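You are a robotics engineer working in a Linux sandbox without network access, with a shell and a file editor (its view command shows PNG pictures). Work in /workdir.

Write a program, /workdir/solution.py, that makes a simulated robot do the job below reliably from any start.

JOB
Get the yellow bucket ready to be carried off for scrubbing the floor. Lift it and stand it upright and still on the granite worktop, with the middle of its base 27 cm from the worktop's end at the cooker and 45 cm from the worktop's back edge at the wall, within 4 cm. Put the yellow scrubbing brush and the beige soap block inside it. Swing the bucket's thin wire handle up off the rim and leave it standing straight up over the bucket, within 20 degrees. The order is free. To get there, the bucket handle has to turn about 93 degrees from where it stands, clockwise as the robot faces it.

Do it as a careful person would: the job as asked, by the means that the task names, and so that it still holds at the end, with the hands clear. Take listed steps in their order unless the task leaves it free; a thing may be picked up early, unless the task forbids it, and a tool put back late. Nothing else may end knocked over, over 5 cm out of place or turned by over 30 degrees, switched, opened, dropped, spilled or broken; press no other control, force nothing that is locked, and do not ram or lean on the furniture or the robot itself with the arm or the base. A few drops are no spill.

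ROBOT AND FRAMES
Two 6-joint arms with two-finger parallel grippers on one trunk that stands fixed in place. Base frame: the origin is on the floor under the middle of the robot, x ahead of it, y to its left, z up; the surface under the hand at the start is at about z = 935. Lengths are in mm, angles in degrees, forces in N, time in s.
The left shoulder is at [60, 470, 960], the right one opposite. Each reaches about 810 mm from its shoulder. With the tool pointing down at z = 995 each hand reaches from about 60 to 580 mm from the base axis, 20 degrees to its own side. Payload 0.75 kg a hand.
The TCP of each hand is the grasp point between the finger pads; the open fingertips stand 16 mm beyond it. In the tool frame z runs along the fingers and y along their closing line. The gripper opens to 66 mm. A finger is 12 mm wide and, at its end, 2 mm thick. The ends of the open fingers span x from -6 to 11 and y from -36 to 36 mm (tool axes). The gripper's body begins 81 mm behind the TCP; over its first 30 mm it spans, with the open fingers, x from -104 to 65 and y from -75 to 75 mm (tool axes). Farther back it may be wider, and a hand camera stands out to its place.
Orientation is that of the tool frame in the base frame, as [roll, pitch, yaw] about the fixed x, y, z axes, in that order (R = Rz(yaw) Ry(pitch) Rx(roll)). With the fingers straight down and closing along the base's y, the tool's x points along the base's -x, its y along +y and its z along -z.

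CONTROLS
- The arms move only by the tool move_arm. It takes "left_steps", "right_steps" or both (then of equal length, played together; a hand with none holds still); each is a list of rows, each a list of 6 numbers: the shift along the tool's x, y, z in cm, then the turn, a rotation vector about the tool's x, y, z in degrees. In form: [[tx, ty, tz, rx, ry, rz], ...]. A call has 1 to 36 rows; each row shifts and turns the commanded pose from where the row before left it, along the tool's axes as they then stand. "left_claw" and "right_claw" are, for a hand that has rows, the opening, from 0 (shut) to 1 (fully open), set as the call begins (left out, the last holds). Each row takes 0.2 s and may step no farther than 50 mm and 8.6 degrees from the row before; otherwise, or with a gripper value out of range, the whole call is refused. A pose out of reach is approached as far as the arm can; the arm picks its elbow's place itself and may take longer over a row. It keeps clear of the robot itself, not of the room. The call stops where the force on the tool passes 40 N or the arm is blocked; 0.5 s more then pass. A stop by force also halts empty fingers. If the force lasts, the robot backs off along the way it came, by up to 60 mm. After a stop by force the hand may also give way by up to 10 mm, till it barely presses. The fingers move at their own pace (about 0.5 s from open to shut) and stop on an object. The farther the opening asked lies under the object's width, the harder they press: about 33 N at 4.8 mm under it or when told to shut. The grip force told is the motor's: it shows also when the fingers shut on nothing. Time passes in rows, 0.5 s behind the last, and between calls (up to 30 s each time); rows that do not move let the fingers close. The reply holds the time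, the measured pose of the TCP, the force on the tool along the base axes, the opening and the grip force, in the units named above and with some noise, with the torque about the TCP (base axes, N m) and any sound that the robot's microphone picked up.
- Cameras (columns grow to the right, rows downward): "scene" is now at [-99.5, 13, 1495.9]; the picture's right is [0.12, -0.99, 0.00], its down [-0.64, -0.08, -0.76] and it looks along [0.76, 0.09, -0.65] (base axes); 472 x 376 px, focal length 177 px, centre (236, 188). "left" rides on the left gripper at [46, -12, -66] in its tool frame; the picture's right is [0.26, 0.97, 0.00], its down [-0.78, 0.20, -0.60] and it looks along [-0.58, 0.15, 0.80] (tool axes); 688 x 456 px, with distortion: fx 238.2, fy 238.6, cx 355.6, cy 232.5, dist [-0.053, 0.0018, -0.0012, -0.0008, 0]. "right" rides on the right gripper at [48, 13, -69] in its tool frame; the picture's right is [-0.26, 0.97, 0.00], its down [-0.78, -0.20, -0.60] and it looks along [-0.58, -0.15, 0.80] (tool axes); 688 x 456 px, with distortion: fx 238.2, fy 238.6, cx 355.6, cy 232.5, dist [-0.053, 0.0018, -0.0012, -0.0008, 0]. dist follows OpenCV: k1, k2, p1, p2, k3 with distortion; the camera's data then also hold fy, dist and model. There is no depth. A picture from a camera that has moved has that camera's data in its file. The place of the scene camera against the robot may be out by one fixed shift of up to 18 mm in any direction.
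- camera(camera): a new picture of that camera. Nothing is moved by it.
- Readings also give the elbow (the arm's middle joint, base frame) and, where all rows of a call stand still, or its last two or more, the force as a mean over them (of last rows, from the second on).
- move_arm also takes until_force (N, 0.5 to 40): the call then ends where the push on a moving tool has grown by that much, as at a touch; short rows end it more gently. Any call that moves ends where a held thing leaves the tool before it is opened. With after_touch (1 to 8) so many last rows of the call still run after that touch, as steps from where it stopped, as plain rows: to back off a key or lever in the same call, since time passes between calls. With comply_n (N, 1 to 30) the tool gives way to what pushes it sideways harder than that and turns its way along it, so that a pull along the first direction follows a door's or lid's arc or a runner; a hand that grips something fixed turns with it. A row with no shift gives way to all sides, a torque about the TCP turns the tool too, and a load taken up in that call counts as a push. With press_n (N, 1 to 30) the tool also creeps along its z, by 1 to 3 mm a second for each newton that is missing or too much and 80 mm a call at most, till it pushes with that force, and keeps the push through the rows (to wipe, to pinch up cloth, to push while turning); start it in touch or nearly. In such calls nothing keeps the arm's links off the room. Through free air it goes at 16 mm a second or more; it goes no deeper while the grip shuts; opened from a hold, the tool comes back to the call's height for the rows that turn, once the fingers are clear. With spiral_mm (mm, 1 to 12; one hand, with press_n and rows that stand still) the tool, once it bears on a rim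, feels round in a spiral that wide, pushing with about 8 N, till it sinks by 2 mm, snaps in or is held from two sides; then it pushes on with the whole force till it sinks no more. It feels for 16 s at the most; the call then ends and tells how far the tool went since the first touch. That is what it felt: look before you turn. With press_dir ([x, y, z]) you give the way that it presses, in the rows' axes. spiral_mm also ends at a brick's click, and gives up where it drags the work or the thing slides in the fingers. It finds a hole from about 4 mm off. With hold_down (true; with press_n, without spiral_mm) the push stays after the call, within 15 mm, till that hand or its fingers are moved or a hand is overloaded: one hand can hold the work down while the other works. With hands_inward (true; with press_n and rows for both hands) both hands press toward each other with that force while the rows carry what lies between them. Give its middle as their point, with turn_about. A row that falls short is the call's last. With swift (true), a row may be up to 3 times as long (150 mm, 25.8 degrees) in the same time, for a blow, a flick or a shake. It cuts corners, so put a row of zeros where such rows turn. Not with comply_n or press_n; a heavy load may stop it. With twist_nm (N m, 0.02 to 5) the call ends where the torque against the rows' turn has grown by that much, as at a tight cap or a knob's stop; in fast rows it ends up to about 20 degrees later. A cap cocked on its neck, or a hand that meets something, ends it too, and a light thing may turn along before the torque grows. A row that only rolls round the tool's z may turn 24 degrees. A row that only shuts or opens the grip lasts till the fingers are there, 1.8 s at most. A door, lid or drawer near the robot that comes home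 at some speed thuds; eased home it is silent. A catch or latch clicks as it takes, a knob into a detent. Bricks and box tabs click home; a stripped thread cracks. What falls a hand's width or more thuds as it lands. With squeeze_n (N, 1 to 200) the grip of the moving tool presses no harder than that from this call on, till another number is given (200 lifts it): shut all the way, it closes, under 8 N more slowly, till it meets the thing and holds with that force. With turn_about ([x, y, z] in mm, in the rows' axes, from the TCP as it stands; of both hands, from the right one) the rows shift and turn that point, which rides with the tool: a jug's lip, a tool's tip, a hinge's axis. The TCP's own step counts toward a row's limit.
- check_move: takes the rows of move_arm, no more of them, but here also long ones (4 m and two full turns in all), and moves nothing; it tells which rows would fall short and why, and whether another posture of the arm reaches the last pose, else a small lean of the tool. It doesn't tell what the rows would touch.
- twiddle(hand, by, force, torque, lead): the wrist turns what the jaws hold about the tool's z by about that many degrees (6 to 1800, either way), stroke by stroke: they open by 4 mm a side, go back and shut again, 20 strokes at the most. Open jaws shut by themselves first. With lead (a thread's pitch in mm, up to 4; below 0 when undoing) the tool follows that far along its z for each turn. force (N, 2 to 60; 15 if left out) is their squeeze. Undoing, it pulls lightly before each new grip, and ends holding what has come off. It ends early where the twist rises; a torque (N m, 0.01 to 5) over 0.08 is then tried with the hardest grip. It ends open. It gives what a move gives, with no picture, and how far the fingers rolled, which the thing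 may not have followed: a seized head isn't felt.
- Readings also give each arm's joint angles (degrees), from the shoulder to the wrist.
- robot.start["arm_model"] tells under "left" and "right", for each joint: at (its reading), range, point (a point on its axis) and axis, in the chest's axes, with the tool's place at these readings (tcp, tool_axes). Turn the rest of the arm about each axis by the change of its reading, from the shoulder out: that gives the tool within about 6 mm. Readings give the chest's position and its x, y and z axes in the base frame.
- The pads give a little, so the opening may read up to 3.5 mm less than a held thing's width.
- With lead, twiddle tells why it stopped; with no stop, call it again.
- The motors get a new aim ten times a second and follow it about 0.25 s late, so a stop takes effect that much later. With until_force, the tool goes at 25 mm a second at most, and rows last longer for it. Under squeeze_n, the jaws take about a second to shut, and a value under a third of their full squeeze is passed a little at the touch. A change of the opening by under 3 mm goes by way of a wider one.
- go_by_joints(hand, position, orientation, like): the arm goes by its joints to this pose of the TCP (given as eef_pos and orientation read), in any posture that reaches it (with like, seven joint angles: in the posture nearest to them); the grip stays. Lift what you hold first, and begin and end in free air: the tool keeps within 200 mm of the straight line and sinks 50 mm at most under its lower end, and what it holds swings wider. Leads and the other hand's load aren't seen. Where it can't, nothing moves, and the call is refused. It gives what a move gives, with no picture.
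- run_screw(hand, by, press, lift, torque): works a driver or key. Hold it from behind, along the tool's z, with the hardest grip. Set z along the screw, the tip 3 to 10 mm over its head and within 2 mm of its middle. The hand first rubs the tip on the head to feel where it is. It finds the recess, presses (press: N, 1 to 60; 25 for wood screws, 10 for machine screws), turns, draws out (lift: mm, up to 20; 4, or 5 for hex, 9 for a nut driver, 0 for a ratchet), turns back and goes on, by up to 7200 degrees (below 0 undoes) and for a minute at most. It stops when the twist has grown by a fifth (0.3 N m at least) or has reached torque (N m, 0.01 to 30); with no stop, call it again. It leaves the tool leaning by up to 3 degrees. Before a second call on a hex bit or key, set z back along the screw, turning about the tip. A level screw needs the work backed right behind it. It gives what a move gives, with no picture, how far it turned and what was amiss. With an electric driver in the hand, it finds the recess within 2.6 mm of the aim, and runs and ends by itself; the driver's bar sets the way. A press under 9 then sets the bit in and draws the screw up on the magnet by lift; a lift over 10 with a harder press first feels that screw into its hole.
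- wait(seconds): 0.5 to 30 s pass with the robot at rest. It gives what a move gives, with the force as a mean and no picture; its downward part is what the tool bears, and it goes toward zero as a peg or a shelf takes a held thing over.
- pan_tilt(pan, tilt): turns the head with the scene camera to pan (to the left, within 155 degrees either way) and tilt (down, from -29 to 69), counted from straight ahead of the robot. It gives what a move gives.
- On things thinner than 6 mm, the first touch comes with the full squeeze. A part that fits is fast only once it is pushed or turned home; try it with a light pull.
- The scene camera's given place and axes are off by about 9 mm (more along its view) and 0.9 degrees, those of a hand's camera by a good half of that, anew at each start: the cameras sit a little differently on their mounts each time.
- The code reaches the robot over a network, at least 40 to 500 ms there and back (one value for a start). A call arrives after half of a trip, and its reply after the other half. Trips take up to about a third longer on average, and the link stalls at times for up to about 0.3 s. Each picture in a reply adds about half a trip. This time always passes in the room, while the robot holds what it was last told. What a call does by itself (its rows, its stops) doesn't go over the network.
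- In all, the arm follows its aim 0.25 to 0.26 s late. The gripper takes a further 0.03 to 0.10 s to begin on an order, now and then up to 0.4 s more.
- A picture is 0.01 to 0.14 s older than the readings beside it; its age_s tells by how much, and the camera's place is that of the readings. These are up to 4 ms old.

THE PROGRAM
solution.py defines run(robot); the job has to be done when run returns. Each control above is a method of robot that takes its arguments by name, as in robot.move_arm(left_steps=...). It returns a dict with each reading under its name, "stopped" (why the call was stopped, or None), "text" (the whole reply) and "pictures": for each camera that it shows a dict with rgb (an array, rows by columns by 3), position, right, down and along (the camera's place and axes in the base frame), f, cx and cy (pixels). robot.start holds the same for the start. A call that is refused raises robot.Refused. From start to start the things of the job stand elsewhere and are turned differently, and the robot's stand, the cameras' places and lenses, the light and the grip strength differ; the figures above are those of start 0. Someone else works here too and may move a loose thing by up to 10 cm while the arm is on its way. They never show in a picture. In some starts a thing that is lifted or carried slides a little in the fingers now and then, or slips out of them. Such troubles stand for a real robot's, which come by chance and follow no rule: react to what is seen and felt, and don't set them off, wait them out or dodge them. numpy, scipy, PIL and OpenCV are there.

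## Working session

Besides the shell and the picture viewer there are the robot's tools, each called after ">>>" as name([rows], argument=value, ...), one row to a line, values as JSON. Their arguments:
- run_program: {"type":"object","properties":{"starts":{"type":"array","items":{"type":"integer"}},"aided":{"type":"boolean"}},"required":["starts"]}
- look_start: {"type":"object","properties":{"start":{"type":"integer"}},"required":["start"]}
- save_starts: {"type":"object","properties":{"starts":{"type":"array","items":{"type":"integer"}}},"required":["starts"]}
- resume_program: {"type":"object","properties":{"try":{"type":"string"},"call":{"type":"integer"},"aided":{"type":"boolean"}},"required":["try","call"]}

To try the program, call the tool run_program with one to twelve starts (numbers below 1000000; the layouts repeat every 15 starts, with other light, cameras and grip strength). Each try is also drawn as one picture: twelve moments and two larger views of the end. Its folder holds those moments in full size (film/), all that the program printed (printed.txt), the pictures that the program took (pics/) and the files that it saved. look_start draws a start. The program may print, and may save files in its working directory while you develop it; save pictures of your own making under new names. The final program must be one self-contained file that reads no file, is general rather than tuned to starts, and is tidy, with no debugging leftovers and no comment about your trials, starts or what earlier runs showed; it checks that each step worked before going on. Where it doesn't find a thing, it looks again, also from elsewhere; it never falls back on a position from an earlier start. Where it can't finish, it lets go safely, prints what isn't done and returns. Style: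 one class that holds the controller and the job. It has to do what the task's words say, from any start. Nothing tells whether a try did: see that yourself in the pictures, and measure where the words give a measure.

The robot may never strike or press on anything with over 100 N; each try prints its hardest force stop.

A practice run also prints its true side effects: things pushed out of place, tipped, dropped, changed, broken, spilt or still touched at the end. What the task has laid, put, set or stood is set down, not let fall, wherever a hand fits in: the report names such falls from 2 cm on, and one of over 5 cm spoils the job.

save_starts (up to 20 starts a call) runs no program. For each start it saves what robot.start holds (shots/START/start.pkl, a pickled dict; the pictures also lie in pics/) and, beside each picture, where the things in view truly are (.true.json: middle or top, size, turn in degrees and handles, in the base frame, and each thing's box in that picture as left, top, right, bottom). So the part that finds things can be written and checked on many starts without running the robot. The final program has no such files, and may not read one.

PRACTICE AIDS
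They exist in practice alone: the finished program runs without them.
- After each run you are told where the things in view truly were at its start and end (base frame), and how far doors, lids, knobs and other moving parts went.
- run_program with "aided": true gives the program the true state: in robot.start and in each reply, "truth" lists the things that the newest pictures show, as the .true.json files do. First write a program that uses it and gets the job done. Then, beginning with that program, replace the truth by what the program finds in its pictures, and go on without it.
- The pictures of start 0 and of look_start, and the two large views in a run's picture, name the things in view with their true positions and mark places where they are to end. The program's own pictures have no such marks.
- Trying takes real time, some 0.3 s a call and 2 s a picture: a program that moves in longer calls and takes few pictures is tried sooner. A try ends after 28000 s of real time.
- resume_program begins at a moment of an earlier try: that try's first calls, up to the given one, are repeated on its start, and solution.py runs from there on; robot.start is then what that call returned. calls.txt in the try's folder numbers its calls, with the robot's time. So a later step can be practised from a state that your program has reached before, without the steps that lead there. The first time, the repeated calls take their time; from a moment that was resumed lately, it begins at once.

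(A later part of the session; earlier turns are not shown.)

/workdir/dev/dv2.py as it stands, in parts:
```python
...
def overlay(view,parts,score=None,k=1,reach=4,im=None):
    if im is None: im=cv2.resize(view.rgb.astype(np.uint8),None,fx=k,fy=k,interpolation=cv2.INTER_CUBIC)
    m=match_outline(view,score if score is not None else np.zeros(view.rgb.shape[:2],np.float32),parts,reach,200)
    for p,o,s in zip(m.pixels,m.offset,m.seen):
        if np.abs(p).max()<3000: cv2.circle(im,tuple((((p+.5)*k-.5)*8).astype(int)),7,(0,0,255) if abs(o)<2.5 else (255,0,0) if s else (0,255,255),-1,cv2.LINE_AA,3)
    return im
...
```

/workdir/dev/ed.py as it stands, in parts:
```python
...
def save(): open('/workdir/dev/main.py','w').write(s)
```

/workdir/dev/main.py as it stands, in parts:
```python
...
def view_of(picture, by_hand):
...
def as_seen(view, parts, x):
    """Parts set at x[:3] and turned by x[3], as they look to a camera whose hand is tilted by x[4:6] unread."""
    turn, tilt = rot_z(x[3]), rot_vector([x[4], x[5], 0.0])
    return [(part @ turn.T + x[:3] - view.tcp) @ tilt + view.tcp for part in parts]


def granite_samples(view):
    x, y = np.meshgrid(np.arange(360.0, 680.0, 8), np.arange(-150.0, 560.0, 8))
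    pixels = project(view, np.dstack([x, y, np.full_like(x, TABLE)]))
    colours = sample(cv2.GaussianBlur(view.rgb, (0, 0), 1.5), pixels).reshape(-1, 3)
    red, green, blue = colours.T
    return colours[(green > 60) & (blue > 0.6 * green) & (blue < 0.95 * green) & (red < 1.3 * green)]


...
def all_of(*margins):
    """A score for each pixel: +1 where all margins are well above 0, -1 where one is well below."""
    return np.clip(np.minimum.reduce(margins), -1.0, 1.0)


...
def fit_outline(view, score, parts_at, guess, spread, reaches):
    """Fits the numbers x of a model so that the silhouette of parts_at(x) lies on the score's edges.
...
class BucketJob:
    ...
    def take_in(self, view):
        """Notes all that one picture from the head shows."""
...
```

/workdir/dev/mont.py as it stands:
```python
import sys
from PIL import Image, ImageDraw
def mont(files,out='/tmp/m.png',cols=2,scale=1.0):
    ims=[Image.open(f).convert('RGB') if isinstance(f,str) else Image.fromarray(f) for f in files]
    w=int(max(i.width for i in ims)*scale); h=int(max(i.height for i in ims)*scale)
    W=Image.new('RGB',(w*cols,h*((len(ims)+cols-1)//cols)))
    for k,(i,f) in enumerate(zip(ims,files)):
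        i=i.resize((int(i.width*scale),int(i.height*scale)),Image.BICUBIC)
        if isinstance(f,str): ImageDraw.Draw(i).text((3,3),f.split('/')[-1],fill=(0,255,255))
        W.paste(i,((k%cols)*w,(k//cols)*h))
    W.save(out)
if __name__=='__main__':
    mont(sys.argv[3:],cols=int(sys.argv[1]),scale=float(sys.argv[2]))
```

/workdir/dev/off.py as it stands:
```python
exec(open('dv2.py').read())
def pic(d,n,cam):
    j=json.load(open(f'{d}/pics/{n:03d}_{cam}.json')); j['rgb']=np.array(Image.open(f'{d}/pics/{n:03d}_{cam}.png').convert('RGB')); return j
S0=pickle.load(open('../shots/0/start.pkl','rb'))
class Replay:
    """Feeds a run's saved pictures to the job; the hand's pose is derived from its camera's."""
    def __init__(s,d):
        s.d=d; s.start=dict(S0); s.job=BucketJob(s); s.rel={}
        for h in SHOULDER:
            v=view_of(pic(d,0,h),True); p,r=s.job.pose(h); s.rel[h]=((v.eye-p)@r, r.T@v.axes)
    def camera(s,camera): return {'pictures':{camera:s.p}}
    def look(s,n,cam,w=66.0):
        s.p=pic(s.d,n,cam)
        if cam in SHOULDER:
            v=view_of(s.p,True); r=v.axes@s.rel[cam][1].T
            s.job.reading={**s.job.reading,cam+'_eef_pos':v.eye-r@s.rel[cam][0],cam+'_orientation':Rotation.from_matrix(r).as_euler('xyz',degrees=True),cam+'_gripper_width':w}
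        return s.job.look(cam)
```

```bash
cd /workdir; sed -n 900,1349p dev/main.py
```

```text
    def close_in(self, hand, thing, aim, stops, opening):
        """Nears the pose that aim gives along the fingers, correcting it by a look at each stop."""
        self.travel(hand, backed(self.levelled(hand, aim()), stops[0]), opening)
        if self.look_closer(hand, thing, all_round=True) > 55.0:
            raise RuntimeError(f"the {thing.name} has been moved")
        for last, stop in zip(stops, stops[1:]):
            pose = self.levelled(hand, aim())
            self.move(hand, backed(pose, last), backed(pose, stop), step=15.0, within=2.0)
            if self.look_closer(hand, thing) > max(15.0, 0.5 * stop):
                raise RuntimeError(f"the {thing.name} has been moved")

    # Bringing the bucket within reach

    def unfitness(self, spot):
        """How badly a spot suits the loading: too far for the left arm, or too near the things to be picked."""
        far = apart(spot, SHOULDER["left"])
        cost = max(far - 490.0, 0.0) ** 2 / 900.0 + max(far - self.farthest, 0.0) / 2.0
        for thing in self.outside:
            if thing.x is not None:
                near = apart(spot, thing.x)
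                cost += max(215.0 - near, 0.0) ** 2 / 400.0 + max(thing.berth - near, 0.0) / 2.0
        return cost

    def loading_spot(self):
        spots = [np.array([self.front + x, self.goal[1] + y, TABLE])
                 for x in (100.0, 120.0, 140.0) for y in np.arange(-60.0, 200.0, 5.0)]
        return min(spots, key=lambda spot: self.unfitness(spot) + apart(spot, SHOULDER["right"]) / 200.0)

    @staticmethod
    def handle_astray(spot, side):
        return abs(wrap(side - azimuth_of(SHOULDER["left"][:2] - spot[:2])))

    def is_staged(self, centre, side, spot):
        """Whether a bucket at a place, with its handle to a side, is about as fit for loading as at the best spot."""
        return self.unfitness(centre) < self.unfitness(spot) + 2.0 and self.handle_astray(centre, side) < 65.0

    def rim_grasps(self):
        """The grasps on the rim that a hand can make, each with how awkward it is.

        A canted grasp reaches farther, but tilts the bucket at first, and so is the last resort."""
        centre, (handle, doubt) = self.bucket.x, self.handle_side()
        body = hand_points(56.0)
        body = body[body[:, 2] < -70.0]
        leans, grasps = (-56, -50, -40, -25, 0, 25, 40, 50, 56), []
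        for hand, *grasp in itertools.product(SHOULDER, range(0, 360, 10), leans, (-1, 1), (0, 10, 20)):
            (side, lean, _, cant), pose = grasp, rim_pose(centre, *grasp)
            poses = [backed(pose, 90.0), pose, raised(rim_pose(centre, *grasp, DROOP), LIFT)]
            off, margin = abs(wrap(side - handle)), self.ease(hand, *poses)
            if off > 30.0 + doubt and margin > 4.0 and self.gaps(hand, poses, body).min() > 0.0:
                at_handle = 2.0 * (off < 105.0 + doubt) + 2.0 * (abs(off - 90.0) < 15.0) + (off > 160.0)
                awkward = (lean / 40.0) ** 4 + 4.0 * cant + at_handle + max(14.0 - margin, 0.0) / 6.0
                grasps.append((awkward + self.whim(), hand, grasp))
        return grasps

    def plan_rim_carry(self, spot, grasps, margin):
        """The hand, its grasp, the turn and the way that bring the bucket nearest to how it is to stand."""
        centre, handle = self.bucket.x[:3], self.handle_side()[0]
        halts = [np.array([self.front + 100.0, y, TABLE]) for y in np.arange(spot[1], self.goal[1] - 140.0, -30.0)]
        ends = []
        for place, turn in itertools.product([spot] + halts[:5], range(-120, 121, 10)):
            astray = max(self.handle_astray(place, handle + turn) - 30.0, 0.0)
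            unready = not self.is_staged(place, handle + turn, spot)
            cost = abs(turn) / 40.0 + astray / 6.0 + apart(place, spot) / 8.0 + 6.0 * unready
            ends.append((cost, at_height(place - self.surveyed, 0.0), turn))
        pairs = sorted(itertools.product(grasps, ends), key=lambda pair: pair[0][0] + pair[1][0])
        for (_, hand, grasp), (_, shift, turn) in pairs:
            def pose_at(share):
                side, lean, flip, cant = grasp
                pose = rim_pose(centre + shift * share, side + turn * share, lean, flip, cant * (1.0 - share), DROOP)
                return self.levelled(hand, pose)

            if ease(hand, raised(pose_at(1.0), LIFT)) > margin:
                way = [pose_at(share) for share in np.linspace(0.0, 1.0, 9)]
                if ease(hand, *[raised(pose, LIFT) for pose in way], way[-1], backed(way[-1], 60.0)) > margin:
                    return hand, grasp, turn, way
        raise RuntimeError("no hand can carry the bucket by its rim")

    def carry_by_rim(self):
        """Brings the bucket to the loading spot, or as near to that as one grasp allows."""
        spot = self.loading_spot()
        hand, grasp, _, _ = self.plan_rim_carry(spot, self.rim_grasps(), 4.0)
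        try:
            self.close_in(hand, self.bucket, lambda: rim_pose(self.bucket.x, *grasp), (90.0, 50.0), 56.0)
            if abs(wrap(grasp[0] - self.handle_side()[0])) < 25.0:
                raise RuntimeError("the handle's grip lies where the rim was to be taken")
            _, _, turn, way = self.plan_rim_carry(spot, [(0.0, hand, grasp)], -4.0)
            pose = self.levelled(hand, rim_pose(self.bucket.x, *grasp))
            self.move(hand, backed(pose, 50.0), pose, step=12.0, within=3.0)
            if self.pinch(hand) < 2.0:
                raise RuntimeError("the fingers missed the rim")
            self.carry(hand, way)
            self.note_turn(turn)
        finally:
            self.release(hand, 56.0)
            self.back_off(hand, 70.0, 20.0)

    def carry(self, hand, way, plumb=False):
        """Lifts the bucket a little, takes it over the poses of the way and sets it down, also if that is cut short.

        With plumb, the grip is eased just above the worktop, so that what it holds turns by the bucket's weight."""
        try:
            self.move(hand, raised(way[0], LIFT), step=10.0)
            self.move(hand, *[raised(pose, LIFT) for pose in way], step=15.0, turn=4.0)
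            if plumb:
                self.move(hand, raised(way[-1], 0.8 * LIFT), step=6.0)
                self.pinch(hand, GENTLY)
        finally:
            if self.opening(hand) > 2.0:
                place = self.pose(hand)[0] if plumb else self.meant[hand][0]
                height = way[0][0][2] - (1.0 if plumb else 3.0)
                self.move(hand, (at_height(place, height), self.meant[hand][1]), step=5.0)

    # Loading the bucket

    @staticmethod
    def grasp_pose(thing, heading, lean, sideways):
        heading += wrap(thing.x[3] - heading, 180.0)
        axes = tool(heading, lean, sideways)
        return thing.x[:3] + UP * thing.grasp - way_to(heading) * 8.0 * math.sin(math.radians(lean)), axes

    def plan_pick(self, thing):
        """The heading, the lean and the sideways lean with which the hand best gets at a thing."""
        points, plans = hand_points(FULLY_OPEN), []
        for style in itertools.product(thing.x[3] + np.array([0.0, 180.0]), range(0, 51, 5), range(-55, 56, 5)):
            pose, lean, sideways = self.grasp_pose(thing, *style), style[1], abs(style[2])
            poses = [backed(pose, 80.0), raised(pose, 50.0), pose]
            margin = self.ease("left", *poses)
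            if margin > 2.0:
                gap = self.gaps("left", poses, points[points[:, 2] < 0.0], ignore=thing).min()
                extreme = max(lean - 45.0, 0.0) + max(sideways - 40.0, 0.0)
                awkward = 0.2 * abs(lean - 15.0) + thing.sideways * sideways + 3.0 * extreme + self.whim()
                plans += [(awkward - 0.6 * min(margin, 10.0) - 0.5 * min(gap, 20.0), *style)] * int(gap > 0.0)
        if not plans:
            thing.berth, self.badly_placed = min(apart(thing.x, self.bucket.x) + 30.0, 260.0), True
            raise RuntimeError(f"the hand cannot get at the {thing.name}")
        return min(plans)[1:]

    def lookout(self, spot):
        """A pose in which the left hand, and so its camera, points at a spot from a little way off, or None."""
        heading = azimuth_of(spot[:2] - SHOULDER["left"][:2])
        for back, lean in itertools.product((150.0, 190.0, 230.0, 300.0), range(15, 70, 5)):
            pose = backed((at_height(spot, TABLE + 40.0), tool(heading, lean)), back)
            if ease("left", pose) > 5.0 and self.gaps("left", [pose], hand_points(FULLY_OPEN))[0] > 25.0:
                return pose
        return None

    def seek(self, thing):
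        """Whether the left hand's camera finds a thing: where the head saw it, or else anywhere on the worktop."""
        spots = [np.array([self.front + x, self.goal[1] + y])
                 for y in (300.0, 150.0, 450.0, 0.0) for x in (300.0, 130.0)]
        for spot in spots if thing.x is None else [thing.x[:2]] + spots:
            pose = self.lookout(spot)
            if pose is not None:
                self.travel("left", pose, FULLY_OPEN)
                view = self.look("left")
                guesses = self.search(view, thing, spot - 150.0, spot + 150.0)
                found = self.fit(view, thing, [np.r_[guess[:4], self.tilt["left"]] for guess in guesses])
                if found is not None and found.quality > 0.6:
                    thing.x, self.tilt["left"] = found.x, found.x[4:]
                    return True
        return False

    def pick(self, thing):
        """Takes hold of a thing and lifts it a little. Returns the hand's lean forwards and sideways."""
        style = self.plan_pick(thing)
        try:
            self.close_in("left", thing, lambda: self.grasp_pose(thing, *style), (80.0, 35.0, 0.0), FULLY_OPEN)
            if abs(self.pinch("left") - thing.width + 2.0) > 7.0:
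                raise RuntimeError(f"the fingers missed the {thing.name}")
        except RuntimeError:
            self.release("left", FULLY_OPEN)
            self.back_off("left", 80.0)
            raise
        point, axes = self.grasp_pose(thing, *style)
        self.load = [(part @ rot_z(thing.x[3]).T + thing.x[:3] - point) @ axes for part in thing.parts + thing.feet]
        self.held, thing.taken_at, thing.underside = thing, self.meant["left"], (thing.x[:3] - point) @ axes
        self.move("left", raised(thing.taken_at, 50.0), step=12.0)
        return style[1:]

    def plan_way_in(self, thing, lean, sideways):
        """Poses from over the rim down to where the held thing rests on the floor or on what is there already.

        A thing held aslant is sunk a little farther, so that it levels out between the fingers and does not drop."""
        centre = self.bucket.x
        ahead = azimuth_of(centre[:2] - SHOULDER["left"][:2])
        held, points = np.vstack(self.load), hand_points(min(thing.width + 15.0, FULLY_OPEN))

        def best_pose(height, tip_below, rolls, sink):
            options = []
            for tip, roll in itertools.product(range(tip_below - 20, tip_below + 21, 5), rolls):
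                axes = tool(ahead, lean + tip, sideways * roll)
                turned = held @ axes.T
                middle = (turned.min(0) + turned.max(0)) / 2
                middle[2] = turned[:, 2].min() + sink * (thing.underside @ axes[2] - turned[:, 2].min())
                for forward, left in itertools.product(range(-24, 25, 4), (-8, 0, 8)):
                    pose = centre[:3] + height * UP - middle + rot_z(ahead) @ [forward, left, 0.0], axes
                    margin = self.ease("left", pose)
                    if margin > 2.0:
                        hand_room = min(gap_in_bucket(centre, arm_points("left", pose, points)), 16.0)
                        room = hand_room + 1.5 * min(gap_in_bucket(centre, turned + pose[0]), 14.0)
                        askew = 0.3 * abs(tip - tip_below) + 0.1 * (1.0 - roll) * abs(sideways)
                        cost = askew + 0.03 * math.hypot(forward, left) - room - min(margin, 8.0)
                        options.append((cost, tip, roll, pose))
            if not options:
                self.farthest, self.badly_placed = apart(centre, SHOULDER["left"]) - 25.0, True
                raise RuntimeError("the hand cannot reach into the bucket")
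            return min(options, key=lambda option: option[0])[1:]

        way, tip, rolls = [], 0, (1.0, 0.5, 0.0)
        for height in np.linspace(FLOOR + (8.0 if thing is self.soap else 36.0), RIM + 35.0, 7):
            tip, roll, pose = best_pose(height, tip, rolls, 0.0 if way else 0.55)
            way, rolls = [pose] + way, (roll,)
        return way

    def look_into_bucket(self):
        """Refits the bucket from above. Returns the colours of its floor."""
        ahead = azimuth_of(self.bucket.x[:2] - SHOULDER["left"][:2])
        over = at_height(self.bucket.x, TABLE + RIM + 60.0)
        poses = [(over - 2.0 * lean * way_to(ahead), tool(ahead, lean)) for lean in (30.0, 38.0, 46.0)]
        self.travel("left", max(poses, key=lambda pose: min(ease("left", pose), 2.0)), FULLY_OPEN)
        self.look_closer("left", self.bucket, all_round=True)
        return floor_colours(self.look("left"), self.bucket.x)

    def lower_in(self, thing, style):
        """Sets the held thing down in the bucket and takes the hand out again."""
        way = [self.levelled("left", pose) for pose in self.plan_way_in(thing, *style)]
        self.travel("left", way[0])
        if self.follow_bucket() > 12.0:
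            raise RuntimeError("the bucket has been moved")
        try:
            self.move("left", *way[:2], step=15.0, turn=4.0, within=4.0)
            self.move("left", *way[2:], step=10.0, turn=4.0)
            if self.opening("left") < 3.0:
                raise RuntimeError(f"the {thing.name} has slipped out")
            self.let_go(thing.width + 15.0)
        finally:
            above = [pose for pose in way[:0:-1] if pose[0][2] > self.meant["left"][0][2]]
            self.move("left", *above, way[0], step=20.0, turn=5.0)

    def let_go(self, opening):
        self.release("left", opening)
        self.load, self.held = [], None

    def stow(self, thing):
        """Puts a thing in the bucket and sees that it is there; one that has slipped may be there already."""
        floor = self.look_into_bucket()
        tilt_at_bucket = self.tilt["left"]
        if self.seek(thing):
            thing.floor = floor
            style = self.pick(thing)
            self.tilt["left"] = tilt_at_bucket
            self.lower_in(thing, style)
            floor = self.look_into_bucket()
        if thing.floor is None or not floor_differs(thing.floor, floor):
            raise RuntimeError(f"the {thing.name} is not to be seen")
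        self.outside.remove(thing)

    def clear_hand(self):
        """Lays back a thing whose stowing was cut short, unless it has slipped out."""
        if self.pinch("left") > 3.0:
            self.travel("left", raised(self.held.taken_at, 50.0))
            self.move("left", self.held.taken_at, step=8.0)
        self.let_go(FULLY_OPEN)
        self.back_off("left", 80.0)

    # The handle

    def glide(self, poses, **options):
        self.move("left", *[self.levelled("left", pose) for pose in poses], **options)

    def plan_swing(self):
        """The style in which the hand can best raise the handle and then carry the bucket by it."""
        plans = []
        for style in itertools.product(range(-35, 36, 5), (-1, 1)):
            poses = hook_poses(self.bucket.x, style) + arc_poses(self.bucket.x, style)
            way = [self.levelled("left", pose) for pose in poses]
            margin = min(ease("left", backed(way[0], 80.0), *way), self.plan_haul(way[-1])[0])
            plans += [(abs(style[0]) / 5.0 - min(margin, 12.0) + self.whim(), style)] * int(margin > 1.0)
        if not plans:
            self.badly_placed = True
            raise RuntimeError("the hand cannot get under the handle")
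        return min(plans)[1]

    def plan_haul(self, pose):
        """For a hand that holds the standing handle in a pose: its ease, the bucket's turn and its way to the goal.

        To reach a far goal the hand tips up about the handle's grip, which lowers the wrist."""
        plans, shift, grip_axis = [], self.goal - self.surveyed, way_to(self.bucket.x[3] + 90.0)
        for turn, tip in itertools.product(range(-81, 82, 9), (0.0, 8.0, 16.0)):
            way = []
            for share in np.linspace(0.0, 1.0, 5):
                tipped = pose[0], rot_vector(share * tip * grip_axis) @ pose[1]
                way.append(carried(tipped, self.bucket.x[:3], share * shift, share * turn))
            parting = parting_poses(way[-1], self.bucket.x[3] + turn)
            margin = ease("left", *[raised(each, LIFT) for each in way], way[-1], *parting, backed(parting[-1], 60.0))
            plans.append((min(margin, 12.0) - abs(turn) / 10.0 - 0.75 * tip, margin, turn, way))
        return max(plans, key=lambda plan: plan[0])[1:]

    def fit_grip(self):
        """The bucket's place and turn as the resting handle's grip shows them, white against the wall."""
        view, grip = self.look("left"), grip_parts(HANDLE_AT_REST)
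        score = white_score(view) * view.free * covered(view, as_seen(view, self.bucket.parts, self.bucket.x), 0)
        spread = [3, 3, 4, 8, 0.01, 0.01]
        found = fit_outline(view, score, lambda x: as_seen(view, grip, x), self.bucket.x, spread, (24, 14, 8, 4))
        if found.quality < 0.4:
            raise RuntimeError("the handle's grip is not where it was")
        return found.x

    def hook_handle(self, style):
        """Lifts the resting handle on the lower finger till it leans."""
        self.close_in("left", self.bucket, lambda: hook_poses(self.bucket.x, style)[0], (80.0, 40.0, 0.0), FULLY_OPEN)
        way = hook_poses(self.fit_grip(), style)
        self.glide(way[:2], step=5.0, within=2.0)
        self.handle_up = True
        self.glide(way[2:], step=7.0)

    def retake_handle(self, style):
        """Brings the open jaws round the grip of the standing handle."""
        self.close_in("left", self.bucket, lambda: hook_poses(self.bucket.x, style)[-1], (60.0, 0.0), FULLY_OPEN)
        self.glide(arc_poses(self.bucket.x, style), step=10.0, within=2.0)

    def holds_grip(self):
        return 4.0 < self.opening("left") < 2.0 * GRIP_RADIUS + 6.0

    def pinch_grip(self, force):
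        self.pinch("left", force)
        if not self.holds_grip():
            self.handle_missed += 1
            raise RuntimeError("the fingers do not hold the handle's grip")
        self.handle_missed = 0

    def stand_handle(self, style):
        """Sets the leaning handle upright, held so gently that its grip turns between the fingers.

        That narrows the opening, which can end a call as if the grip were lost; the move is then taken up again."""
        with contextlib.suppress(RuntimeError):
            self.look_closer("left", self.bucket)
        way = arc_poses(self.bucket.x, style)
        self.glide(way[:1], step=5.0, within=2.0)
        self.pinch_grip(GENTLY)
        for part in (way[1:4], way[4:]):
            try:
                self.glide(part, step=7.0)
            except RuntimeError:
                if not self.holds_grip():
                    raise
                self.glide(part[-1:], step=7.0)

    def haul(self):
        """Carries the bucket to the goal by its handle, which hangs plumb as it is set down."""
        _, turn, way = self.plan_haul(self.meant["left"])
        self.pinch_grip(FIRMLY)
        self.carry("left", way, plumb=True)
        self.note_turn(turn)
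        self.bucket.x[3] += turn
        self.follow_bucket()

    def relieve_handle(self):
        """Takes the last of the bucket's weight off the arm, and makes up for the arm's springing back with that."""
        place, axes = self.meant["left"]
        place = at_height(place - SPRING_BACK * way_to(self.bucket.x[3]), self.pose("left")[0][2])
        self.move("left", (place, axes))

    def leave_handle(self):
        if self.opening("left") < AJAR:
            self.release("left", AJAR)
            way = parting_poses(self.meant["left"], self.bucket.x[3])
            if ease("left", *way) > -4.0:
                self.move("left", *way, step=8.0)
        else:
            self.release("left", FULLY_OPEN)
        self.back_off("left", 80.0)

    def finish(self):
        """Raises the handle, brings the bucket to the goal by it, and leaves it standing."""
        style = self.plan_swing()
        try:
            if self.handle_up:
                self.retake_handle(style)
            else:
                self.hook_handle(style)
                self.stand_handle(style)
            self.follow_bucket()
            for _ in range(3):
                self.haul()
                if apart(self.surveyed, self.goal) < 0.35 * PLACE_TOLERANCE:
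                    break
            self.relieve_handle()
        finally:
            self.leave_handle()

    # The job

    def undone(self, share):
        """What is not done, judged with a share of the tolerance."""
        left = [f"the {thing.name} is not in the bucket" for thing in self.outside]
        if not self.handle_up:
            left.append("the handle does not stand upright")
        if self.goal is None or apart(self.surveyed, self.goal) > share * PLACE_TOLERANCE:
            left.append("the bucket is not at its place")
        if self.blind_steps:
            left.append("how the bucket and its handle stand now could not be seen")
        return left

    def stands_awkwardly(self):
        """Whether the empty bucket is not fit for loading, or the loaded one has its resting handle turned away."""
        centre, side = self.bucket.x[:3], self.bucket.x[3]
        if len(self.outside) == 2:
            return not self.is_staged(centre, side, self.loading_spot())
        return not self.outside and not self.handle_up and self.handle_astray(centre, side) > 72.0

    def take_step(self):
        if self.badly_placed or self.stands_awkwardly():
            self.badly_placed = False
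            self.carry_by_rim()
        elif self.outside:
            self.stow(self.outside[0])
        else:
            self.finish()

    def take_stock(self):
        """Empties the hand, takes the arms out of the head's view and surveys the worktop."""
        self.blind_steps += 1
        if self.held:
            self.clear_hand()
        self.go_home()
        self.survey()
        self.blind_steps = 0

    def work(self):
        self.look("scene")
        self.look("left")
        for steps_left in range(MOST_STEPS, -1, -1):
            try:
                self.take_stock()
                if not self.undone(0.6) or not steps_left:
                    break
                self.take_step()
                self.setbacks = 0
            except (RuntimeError, ValueError, cv2.error, self.robot.Refused) as trouble:
                print("Trying again:", trouble)
                self.setbacks += 1
                if self.blind_steps >= MOST_BLIND_STEPS:
                    break
        print("Not done: " + "; ".join(self.undone(1.0)) if self.undone(1.0) else "The bucket stands ready.")


def run(robot):
    BucketJob(robot).work()
```

```bash
cd /workdir/dev; cat m7052.py; head -60 ../runs/040_start9001/calls.txt | cut -c1-160; cat > m9001.py <<'E'
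from PIL import Image
d='/workdir/runs/040_start9001/pics/'
ns=['006_right','008_right','016_right','024_right','027_right','035_right','044_right','051_right','059_right','069_right','074_right','089_right']
W,H=458,304
m=Image.new('RGB',(W*4,H*3))
for i,n in enumerate(ns): m.paste(Image.open(d+n+'.png').convert('RGB').resize((W,H)),((i%4)*W,(i//4)*H))
m.save('m.png')
E
python m9001.py
```

```text
from PIL import Image, ImageDraw
ns=[76,78,91,93,96,109,124,126,139,156,173,175]
W,H=344,228
im=Image.new('RGB',(W*4,H*3))
for i,n in enumerate(ns):
    t=Image.open(f'/workdir/runs/039_start7052/pics/{n:03d}_left.png').resize((W,H)); ImageDraw.Draw(t).text((4,4),str(n),fill=(255,0,0)); im.paste(t,(i%4*W,i//4*H))
im.save('m.png')
1 0.1 s camera
2 0.5 s camera
3 0.8 s camera
4 6.8 s move_arm
5 7.0 s camera
6 8.9 s move_arm
7 9.1 s camera
8 10.8 s move_arm
9 12.9 s move_arm
10 16.4 s move_arm
11 16.6 s camera
12 22.3 s move_arm
13 22.5 s camera
14 24.1 s move_arm
15 26.5 s move_arm
16 30.5 s move_arm
17 30.7 s camera
18 35.9 s move_arm
19 36.2 s camera
20 38.1 s move_arm
21 39.2 s move_arm
22 39.5 s camera
23 41.1 s move_arm
24 43.3 s move_arm
25 46.5 s move_arm
26 46.8 s camera
27 51.7 s move_arm
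28 51.9 s camera
29 53.6 s move_arm
30 55.9 s move_arm
31 59.3 s move_arm
32 59.5 s camera
33 64.5 s move_arm
34 64.8 s camera
35 66.5 s move_arm
36 68.6 s move_arm
37 72.0 s move_arm
38 72.2 s camera
39 77.2 s move_arm
40 77.5 s camera
41 79.2 s move_arm
42 81.3 s move_arm
43 84.7 s move_arm
44 84.9 s camera
45 89.9 s move_arm
46 90.2 s camera
47 91.9 s move_arm
48 94.0 s move_arm
49 97.4 s move_arm
50 97.6 s camera
51 107.1 s move_arm
52 110.5 s move_arm
53 110.7 s camera
54 112.3 s move_arm
55 113.5 s move_arm
56 114.6 s move_arm
57 114.8 s camera
58 116.9 s move_arm
59 118.1 s move_arm
60 120.0 s move_arm
```

View /workdir/dev/m.png

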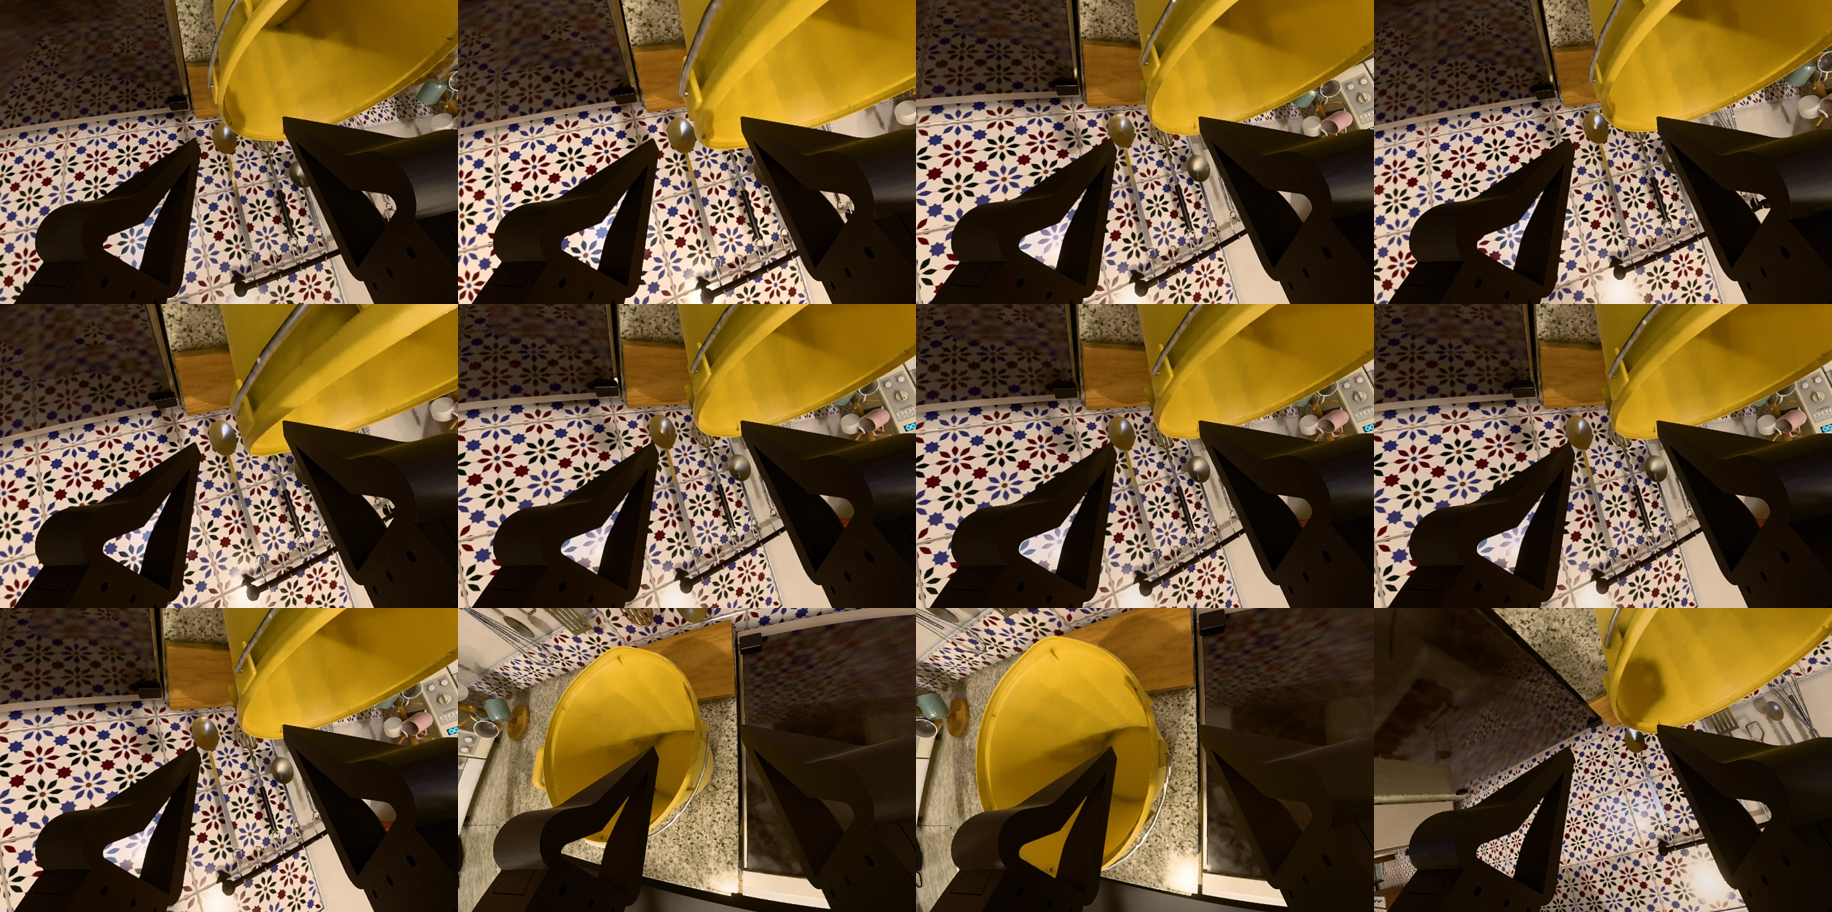

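```bash
cd /workdir/dev; cat dv2.py | head -40; cat > o4.py <<'E'
exec(open('off.py').read())
R=Replay('/workdir/runs/040_start9001'); j=R.job
R.look(1,'scene'); R.look(2,'left'); j.take_in(R.look(3,'scene')); print(j.bucket.x)
def old(view):
    yellow = np.maximum((0.56 - view.blue) / 0.15, (view.warmth - 0.4) / 0.12)
    return all_of(yellow, (1.30 - 0.12 * view.blue - view.red) / 0.04, (view.light - 0.33) / 0.12)
ims=[]; x0=j.bucket.x.copy()
for n in (6,8,16,24,27,35,44,51,59,69,74):
    v=R.look(n,'right',56.0); row=[]
    for name,fn in (('new',yellow_score),('old',old)):
        sc=fn(v)*v.free
        f=fit_outline(v,sc,lambda x:as_seen(v,j.bucket.parts,x),x0,j.bucket.spread,(40,20,10,5,3)); print(n,name,f.x.round(1),round(f.quality,2), {k:(len(s),np.median(s,0).round()) for k,s in j.granite.items() if k=='right'})
        if n in (6,8,16,69):
            if name=='new': row.append(overlay(v,as_seen(v,j.bucket.parts,f.x),sc)[:260,230:])
            row.append(np.dstack([((sc+1)*127).astype(np.uint8)]*3)[:260,230:])
    if row: ims.append(np.hstack(row))
Image.fromarray(np.vstack(ims)).save('m.png')
E
OMP_NUM_THREADS=1 python o4.py
```

```text
exec(open('/workdir/dev/main.py').read())
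import pickle, json, sys, glob
from PIL import Image
from mont import mont
np.set_printoptions(precision=1, suppress=True, linewidth=200)
def overlay(view,parts,score=None,k=1,reach=4,im=None):
    if im is None: im=cv2.resize(view.rgb.astype(np.uint8),None,fx=k,fy=k,interpolation=cv2.INTER_CUBIC)
    m=match_outline(view,score if score is not None else np.zeros(view.rgb.shape[:2],np.float32),parts,reach,200)
    for p,o,s in zip(m.pixels,m.offset,m.seen):
        if np.abs(p).max()<3000: cv2.circle(im,tuple((((p+.5)*k-.5)*8).astype(int)),7,(0,0,255) if abs(o)<2.5 else (255,0,0) if s else (0,255,255),-1,cv2.LINE_AA,3)
    return im
class Fake:
    def __init__(s,start): s.start=start
    def camera(s,camera): return s.rep
def views(run):
    """yields call number, camera, view, truth, job, fits made on it"""
    d=glob.glob(f'/workdir/runs/{run}*')[0]
    L=pickle.load(open(d+'/log.pkl','rb')); F=pickle.load(open(d+'/fits.pkl','rb')); T={}
    j=BucketJob(Fake(L[0][2]))
    for n,(name,k,rep) in enumerate(L):
        if 'left_eef_pos' in rep: j.reading=rep; j.meant={h:j.pose(h) for h in SHOULDER}
        for t in rep.get('truth') or []: T[t['name']]=t
        if name=='camera':
            j.robot.rep=rep; yield n,k['camera'],j.look(k['camera']),dict(T),j,{f[1]:f[2] for f in F if f[0]==n}
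def grip_parts_at(angle):
    c=np.vstack([ring(r,z,16) for r,z in ((5.5,-30),(7,-28.5),(7,28.5),(5.5,30))])[:,[0,2,1]]
    return [(c+[0,0,HANDLE_RADIUS])@rot_y(angle).T+[0,0,PIVOT-TABLE]]
Trouble=RuntimeError
[ 529.5  -71.8  949.  -177.7    0.     0. ]
6 new [ 549.   -83.8  943.6 -177.4   -3.9    4.9] 0.4 {}
6 old [ 549.4  -83.3  943.9 -178.9   -3.6    4.8] 0.39 {}
8 new [ 572.5  -64.9  955.5 -177.1   -0.9    6.6] 0.28 {}
8 old [ 609.4  -57.8  952.4 -176.9   -1.7    3.8] 0.18 {}
16 new [ 556.   -77.3  945.5 -179.7   -3.7    3.9] 0.35 {}
16 old [ 562.8  -73.3  949.  -178.1   -2.5    2.5] 0.32 {}
24 new [ 556.2  -80.8  944.5 -174.4   -3.9    4.2] 0.44 {}
24 old [ 556.3  -81.5  945.3 -175.    -3.7    4.1] 0.41 {}
27 new [ 532.5  -91.   951.8 -177.5   -4.8    2.3] 0.23 {}
27 old [ 535.2  -89.9  950.6 -179.    -4.8    3.4] 0.3 {}
35 new [ 554.6  -72.8  947.  -176.    -3.2    5.3] 0.29 {}
35 old [ 551.   -76.4  947.1 -176.1   -3.4    5.7] 0.31 {}
44 new [ 552.   -75.5  945.2 -176.4   -3.9    5.9] 0.26 {}
44 old [ 548.   -79.6  945.6 -176.3   -4.1    6.2] 0.23 {}
51 new [ 570.2  -73.3  941.6 -174.1   -4.7    3.8] 0.32 {}
51 old [ 563.4  -73.8  945.3 -173.4   -3.8    4.3] 0.31 {}
59 new [ 544.3  -81.8  948.4 -177.    -3.5    6. ] 0.22 {}
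59 old [ 561.2  -76.   943.3 -176.4   -4.3    4.3] 0.29 {}
69 new [ 539.4  -87.5  954.2 -179.8   -4.     0.7] 0.63 {'right': (357, array([178., 155., 112.], dtype=float32))}
69 old [ 539.6  -87.8  953.7 -179.6   -4.1    0.6] 0.62 {'right': (357, array([178., 155., 112.], dtype=float32))}
74 new [ 541.4  -87.4  954.8 -180.7   -3.7    0.8] 0.69 {'right': (357, array([178., 155., 112.], dtype=float32))}
74 old [ 541.5  -87.4  955.  -180.4   -3.7    0.7] 0.67 {'right': (357, array([178., 155., 112.], dtype=float32))}
```

View /workdir/dev/m.png

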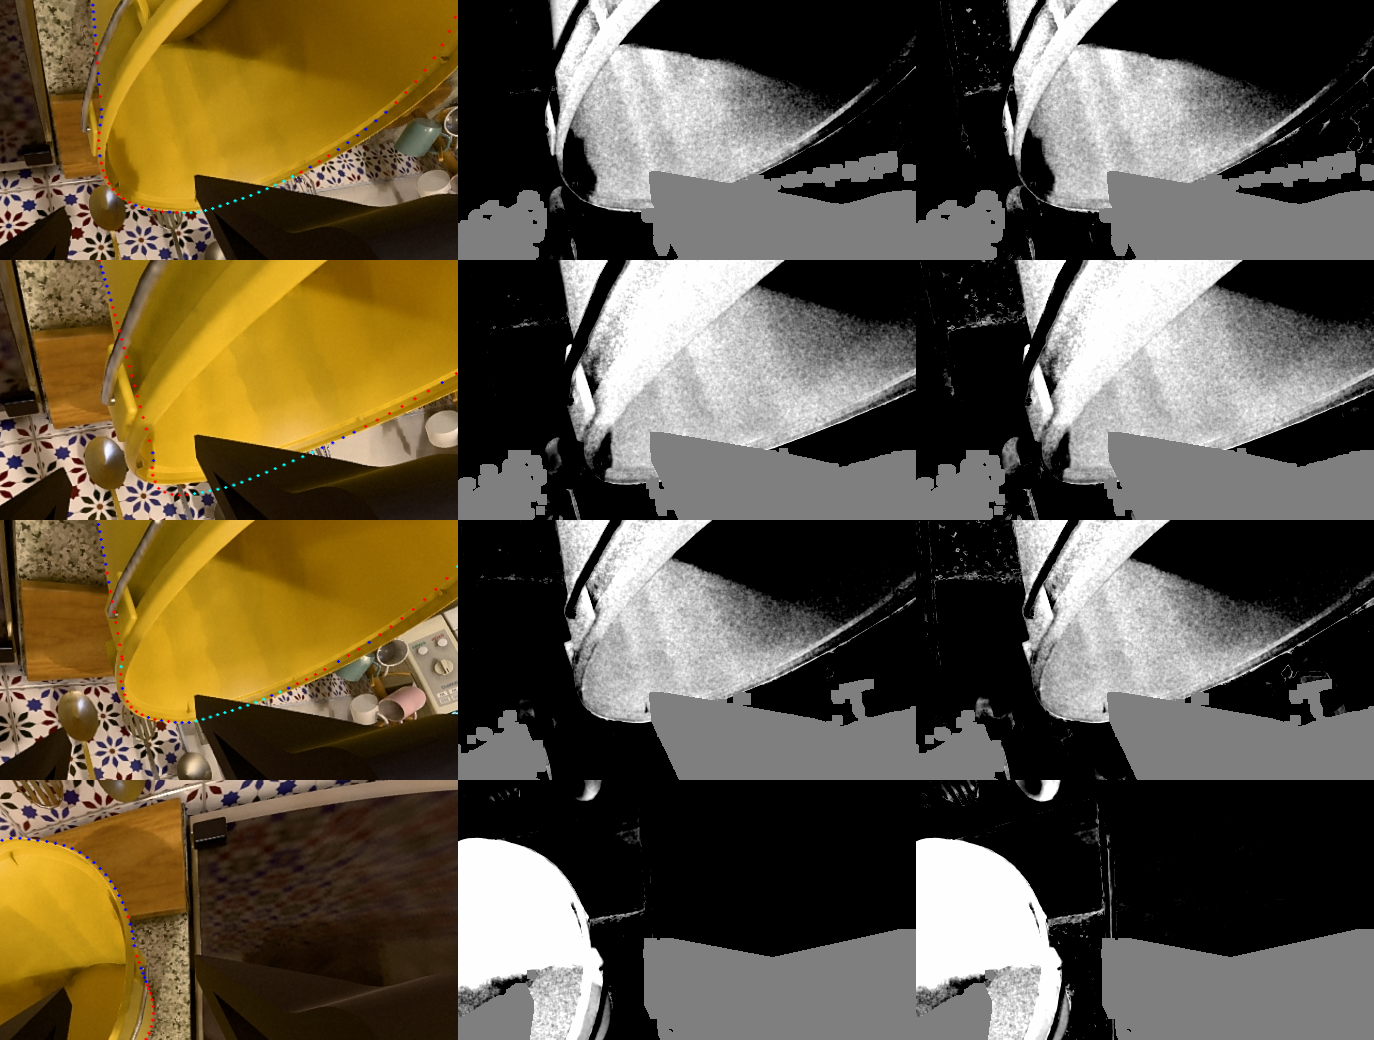

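```bash
cd /workdir/dev; cat > o5.py <<'E'
exec(open('off.py').read())
import os
ds=sorted(glob.glob('/workdir/runs/0[34][0789]_start*'))
ds=[d for d in ds if d.split('/')[-1][:3] in ('037','038','039','040')]
ims=[]
for d in ds:
    out=[]
    for cam in ('scene','left','right'):
        v=view_of(pic(d,0,cam),cam!='scene'); s=granite_samples(v); m=np.median(s,0) if len(s) else np.ones(3)
        out.append(f'{cam} {len(s):5d} r {m[0]/m[1]:.3f} b {m[2]/m[1]:.3f} g {m[1]:.0f}')
    best=[]
    for f in sorted(glob.glob(d+'/pics/*_right.png'))[1:]:
        n=int(os.path.basename(f)[:3]); s=granite_samples(view_of(pic(d,n,'right'),True)); m=np.median(s,0) if len(s) else np.ones(3)
        best.append(f'{len(s)}:{m[0]/m[1]:.2f}/{m[2]/m[1]:.2f}')
    print(d[-9:],' | '.join(out),' '.join(best[:4]))
W,H=458,304
m=Image.new('RGB',(W*4,H*2))
for i,d in enumerate(ds[-8:]): m.paste(Image.open(d+'/pics/000_right.png').convert('RGB').resize((W,H)),((i%4)*W,(i//4)*H))
m.save('m.png')
E
OMP_NUM_THREADS=1 python o5.py
```

```text
start4508 scene  2194 r 1.217 b 0.660 g 128 | left  1259 r 1.125 b 0.692 g 129 | right   126 r 1.144 b 0.628 g 152 524:1.14/0.69 244:1.14/0.67
start4509 scene  2554 r 1.048 b 0.770 g 125 | left  1494 r 1.036 b 0.777 g 140 | right   175 r 1.097 b 0.705 g 103 118:1.10/0.74 109:1.12/0.71
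start4510 scene  2492 r 1.093 b 0.763 g 128 | left  1125 r 1.057 b 0.793 g 147 | right    82 r 1.110 b 0.715 g 135 3:1.11/0.75 2:1.13/0.68
start4511 scene  2614 r 1.154 b 0.707 g 138 | left  1407 r 1.145 b 0.719 g 162 | right   115 r 1.116 b 0.691 g 148 57:1.15/0.65 49:1.16/0.66
start4512 scene  2243 r 1.127 b 0.725 g 119 | left  1279 r 1.073 b 0.727 g 139 | right    70 r 1.120 b 0.677 g 129 65:1.12/0.68 28:1.12/0.74
start4513 scene  2394 r 1.113 b 0.729 g 132 | left  1290 r 1.203 b 0.703 g 137 | right    47 r 1.180 b 0.682 g 104 59:1.17/0.71 0:1.00/1.00
start4514 scene  2284 r 1.088 b 0.745 g 142 | left  1586 r 1.073 b 0.744 g 143 | right    70 r 1.118 b 0.655 g 111 1547:1.08/0.76 1487:1.09/0.76
start4515 scene  2137 r 1.143 b 0.713 g 137 | left  1405 r 1.180 b 0.681 g 136 | right    75 r 1.167 b 0.625 g 135 426:1.14/0.70 43:1.16/0.68
start4516 scene  2667 r 1.053 b 0.723 g 134 | left  1486 r 1.164 b 0.702 g 129 | right   148 r 1.121 b 0.690 g 140 13:1.19/0.64 15:1.18/0.63
start4517 scene  2397 r 1.091 b 0.730 g 125 | left  1463 r 1.086 b 0.750 g 126 | right   103 r 1.119 b 0.813 g 71 1291:1.11/0.73 1010:1.11/0.74
start4518 scene  2695 r 1.116 b 0.719 g 139 | left  1508 r 1.118 b 0.741 g 169 | right   173 r 1.124 b 0.790 g 68 1816:1.09/0.75 1791:1.10/0.74
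start4519 scene  2808 r 1.147 b 0.720 g 139 | left  1586 r 1.162 b 0.726 g 158 | right   132 r 1.160 b 0.669 g 137 1920:1.14/0.73 1838:1.14/0.73 1647:1.14/0.72 1611:1.15/0.73
start4520 scene  2058 r 1.212 b 0.680 g 129 | left   922 r 1.132 b 0.707 g 144 | right    94 r 1.134 b 0.685 g 125 366:1.12/0.71 90:1.12/0.71
start4521 scene  2661 r 1.093 b 0.735 g 149 | left  1338 r 1.078 b 0.735 g 160 | right    87 r 1.109 b 0.734 g 170 1917:1.10/0.74 1688:1.10/0.74
start4522 scene  1652 r 1.097 b 0.727 g 143 | left   995 r 1.121 b 0.727 g 159 | right    23 r 1.204 b 0.661 g 106 
start7001 scene  2388 r 1.125 b 0.709 g 132 | left  1486 r 1.116 b 0.708 g 138 | right   111 r 1.125 b 0.699 g 135 38:1.17/0.64 40:1.18/0.63 419:1.12/0.71 407:1.10/0.71
start7018 scene  2564 r 1.078 b 0.781 g 132 | left  1363 r 1.068 b 0.790 g 131 | right    49 r 1.097 b 0.734 g 133 533:1.07/0.76 136:1.08/0.73
start7035 scene  2180 r 1.126 b 0.710 g 129 | left  1520 r 1.143 b 0.706 g 133 | right    32 r 1.162 b 0.655 g 135 468:1.13/0.71 12:1.15/0.69
start7052 scene  2345 r 1.192 b 0.691 g 114 | left  1526 r 1.182 b 0.711 g 141 | right    69 r 1.143 b 0.687 g 140 1234:1.12/0.71 969:1.12/0.72
start7069 scene  2843 r 1.030 b 0.809 g 138 | left  1470 r 1.109 b 0.772 g 158 | right   135 r 1.078 b 0.733 g 143 2195:1.06/0.78 2061:1.06/0.78 2043:1.06/0.78 1956:1.06/0.78
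start7086 scene  2348 r 1.118 b 0.701 g 144 | left  1314 r 1.129 b 0.717 g 152 | right    84 r 1.095 b 0.710 g 153 1939:1.08/0.72 1637:1.08/0.71 1837:1.08/0.71 1640:1.08/0.71
start7103 scene  2348 r 1.163 b 0.714 g 124 | left  1452 r 1.105 b 0.719 g 129 | right   112 r 1.149 b 0.653 g 143 1675:1.14/0.71 1709:1.14/0.71 466:1.17/0.65 384:1.18/0.66
start7120 scene  2371 r 1.133 b 0.706 g 133 | left  1301 r 1.178 b 0.694 g 148 | right    83 r 1.253 b 0.644 g 146 102:1.24/0.65 30:1.28/0.64
start7137 scene  2269 r 1.138 b 0.752 g 136 | left  1405 r 1.120 b 0.747 g 156 | right    78 r 1.102 b 0.713 g 121 42:1.10/0.74 30:1.10/0.75
start7154 scene  2125 r 1.147 b 0.697 g 136 | left  1275 r 1.121 b 0.727 g 141 | right    45 r 1.137 b 0.637 g 153 1459:1.13/0.71 1266:1.13/0.70
start9001 scene  2719 r 1.046 b 0.797 g 145 | left  1422 r 1.139 b 0.749 g 151 | right   190 r 1.150 b 0.715 g 150 26:1.23/0.67 25:1.22/0.68 29:1.20/0.69 26:1.21/0.69
start9002 scene  2453 r 1.123 b 0.734 g 157 | left  1723 r 1.140 b 0.729 g 160 | right    60 r 1.129 b 0.691 g 153 1201:1.11/0.73 797:1.11/0.74
start9003 scene  2504 r 1.136 b 0.695 g 119 | left  1420 r 1.170 b 0.687 g 148 | right    72 r 1.162 b 0.678 g 156 1656:1.15/0.70 1561:1.15/0.70 1602:1.15/0.70 1563:1.15/0.70
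start9005 scene  2067 r 1.142 b 0.712 g 152 | left  1031 r 1.137 b 0.728 g 158 | right    77 r 1.169 b 0.670 g 155 350:1.15/0.70 55:1.15/0.70
start9007 scene  1641 r 1.069 b 0.779 g 121 | left  1015 r 1.086 b 0.775 g 122 | right    93 r 1.146 b 0.690 g 85 
start9012 scene  2116 r 1.181 b 0.704 g 147 | left  1233 r 1.073 b 0.732 g 144 | right   127 r 1.120 b 0.656 g 133 307:1.08/0.77 129:1.08/0.85
start9013 scene  2255 r 1.115 b 0.720 g 144 | left  1611 r 1.139 b 0.713 g 165 | right    49 r 1.118 b 0.694 g 144 0:1.00/1.00 0:1.00/1.00
start9014 scene  2095 r 1.062 b 0.770 g 137 | left  1348 r 1.113 b 0.737 g 166 | right    74 r 1.058 b 0.617 g 112 1662:1.03/0.77 1553:1.03/0.77 713:1.04/0.74 355:1.05/0.71
```

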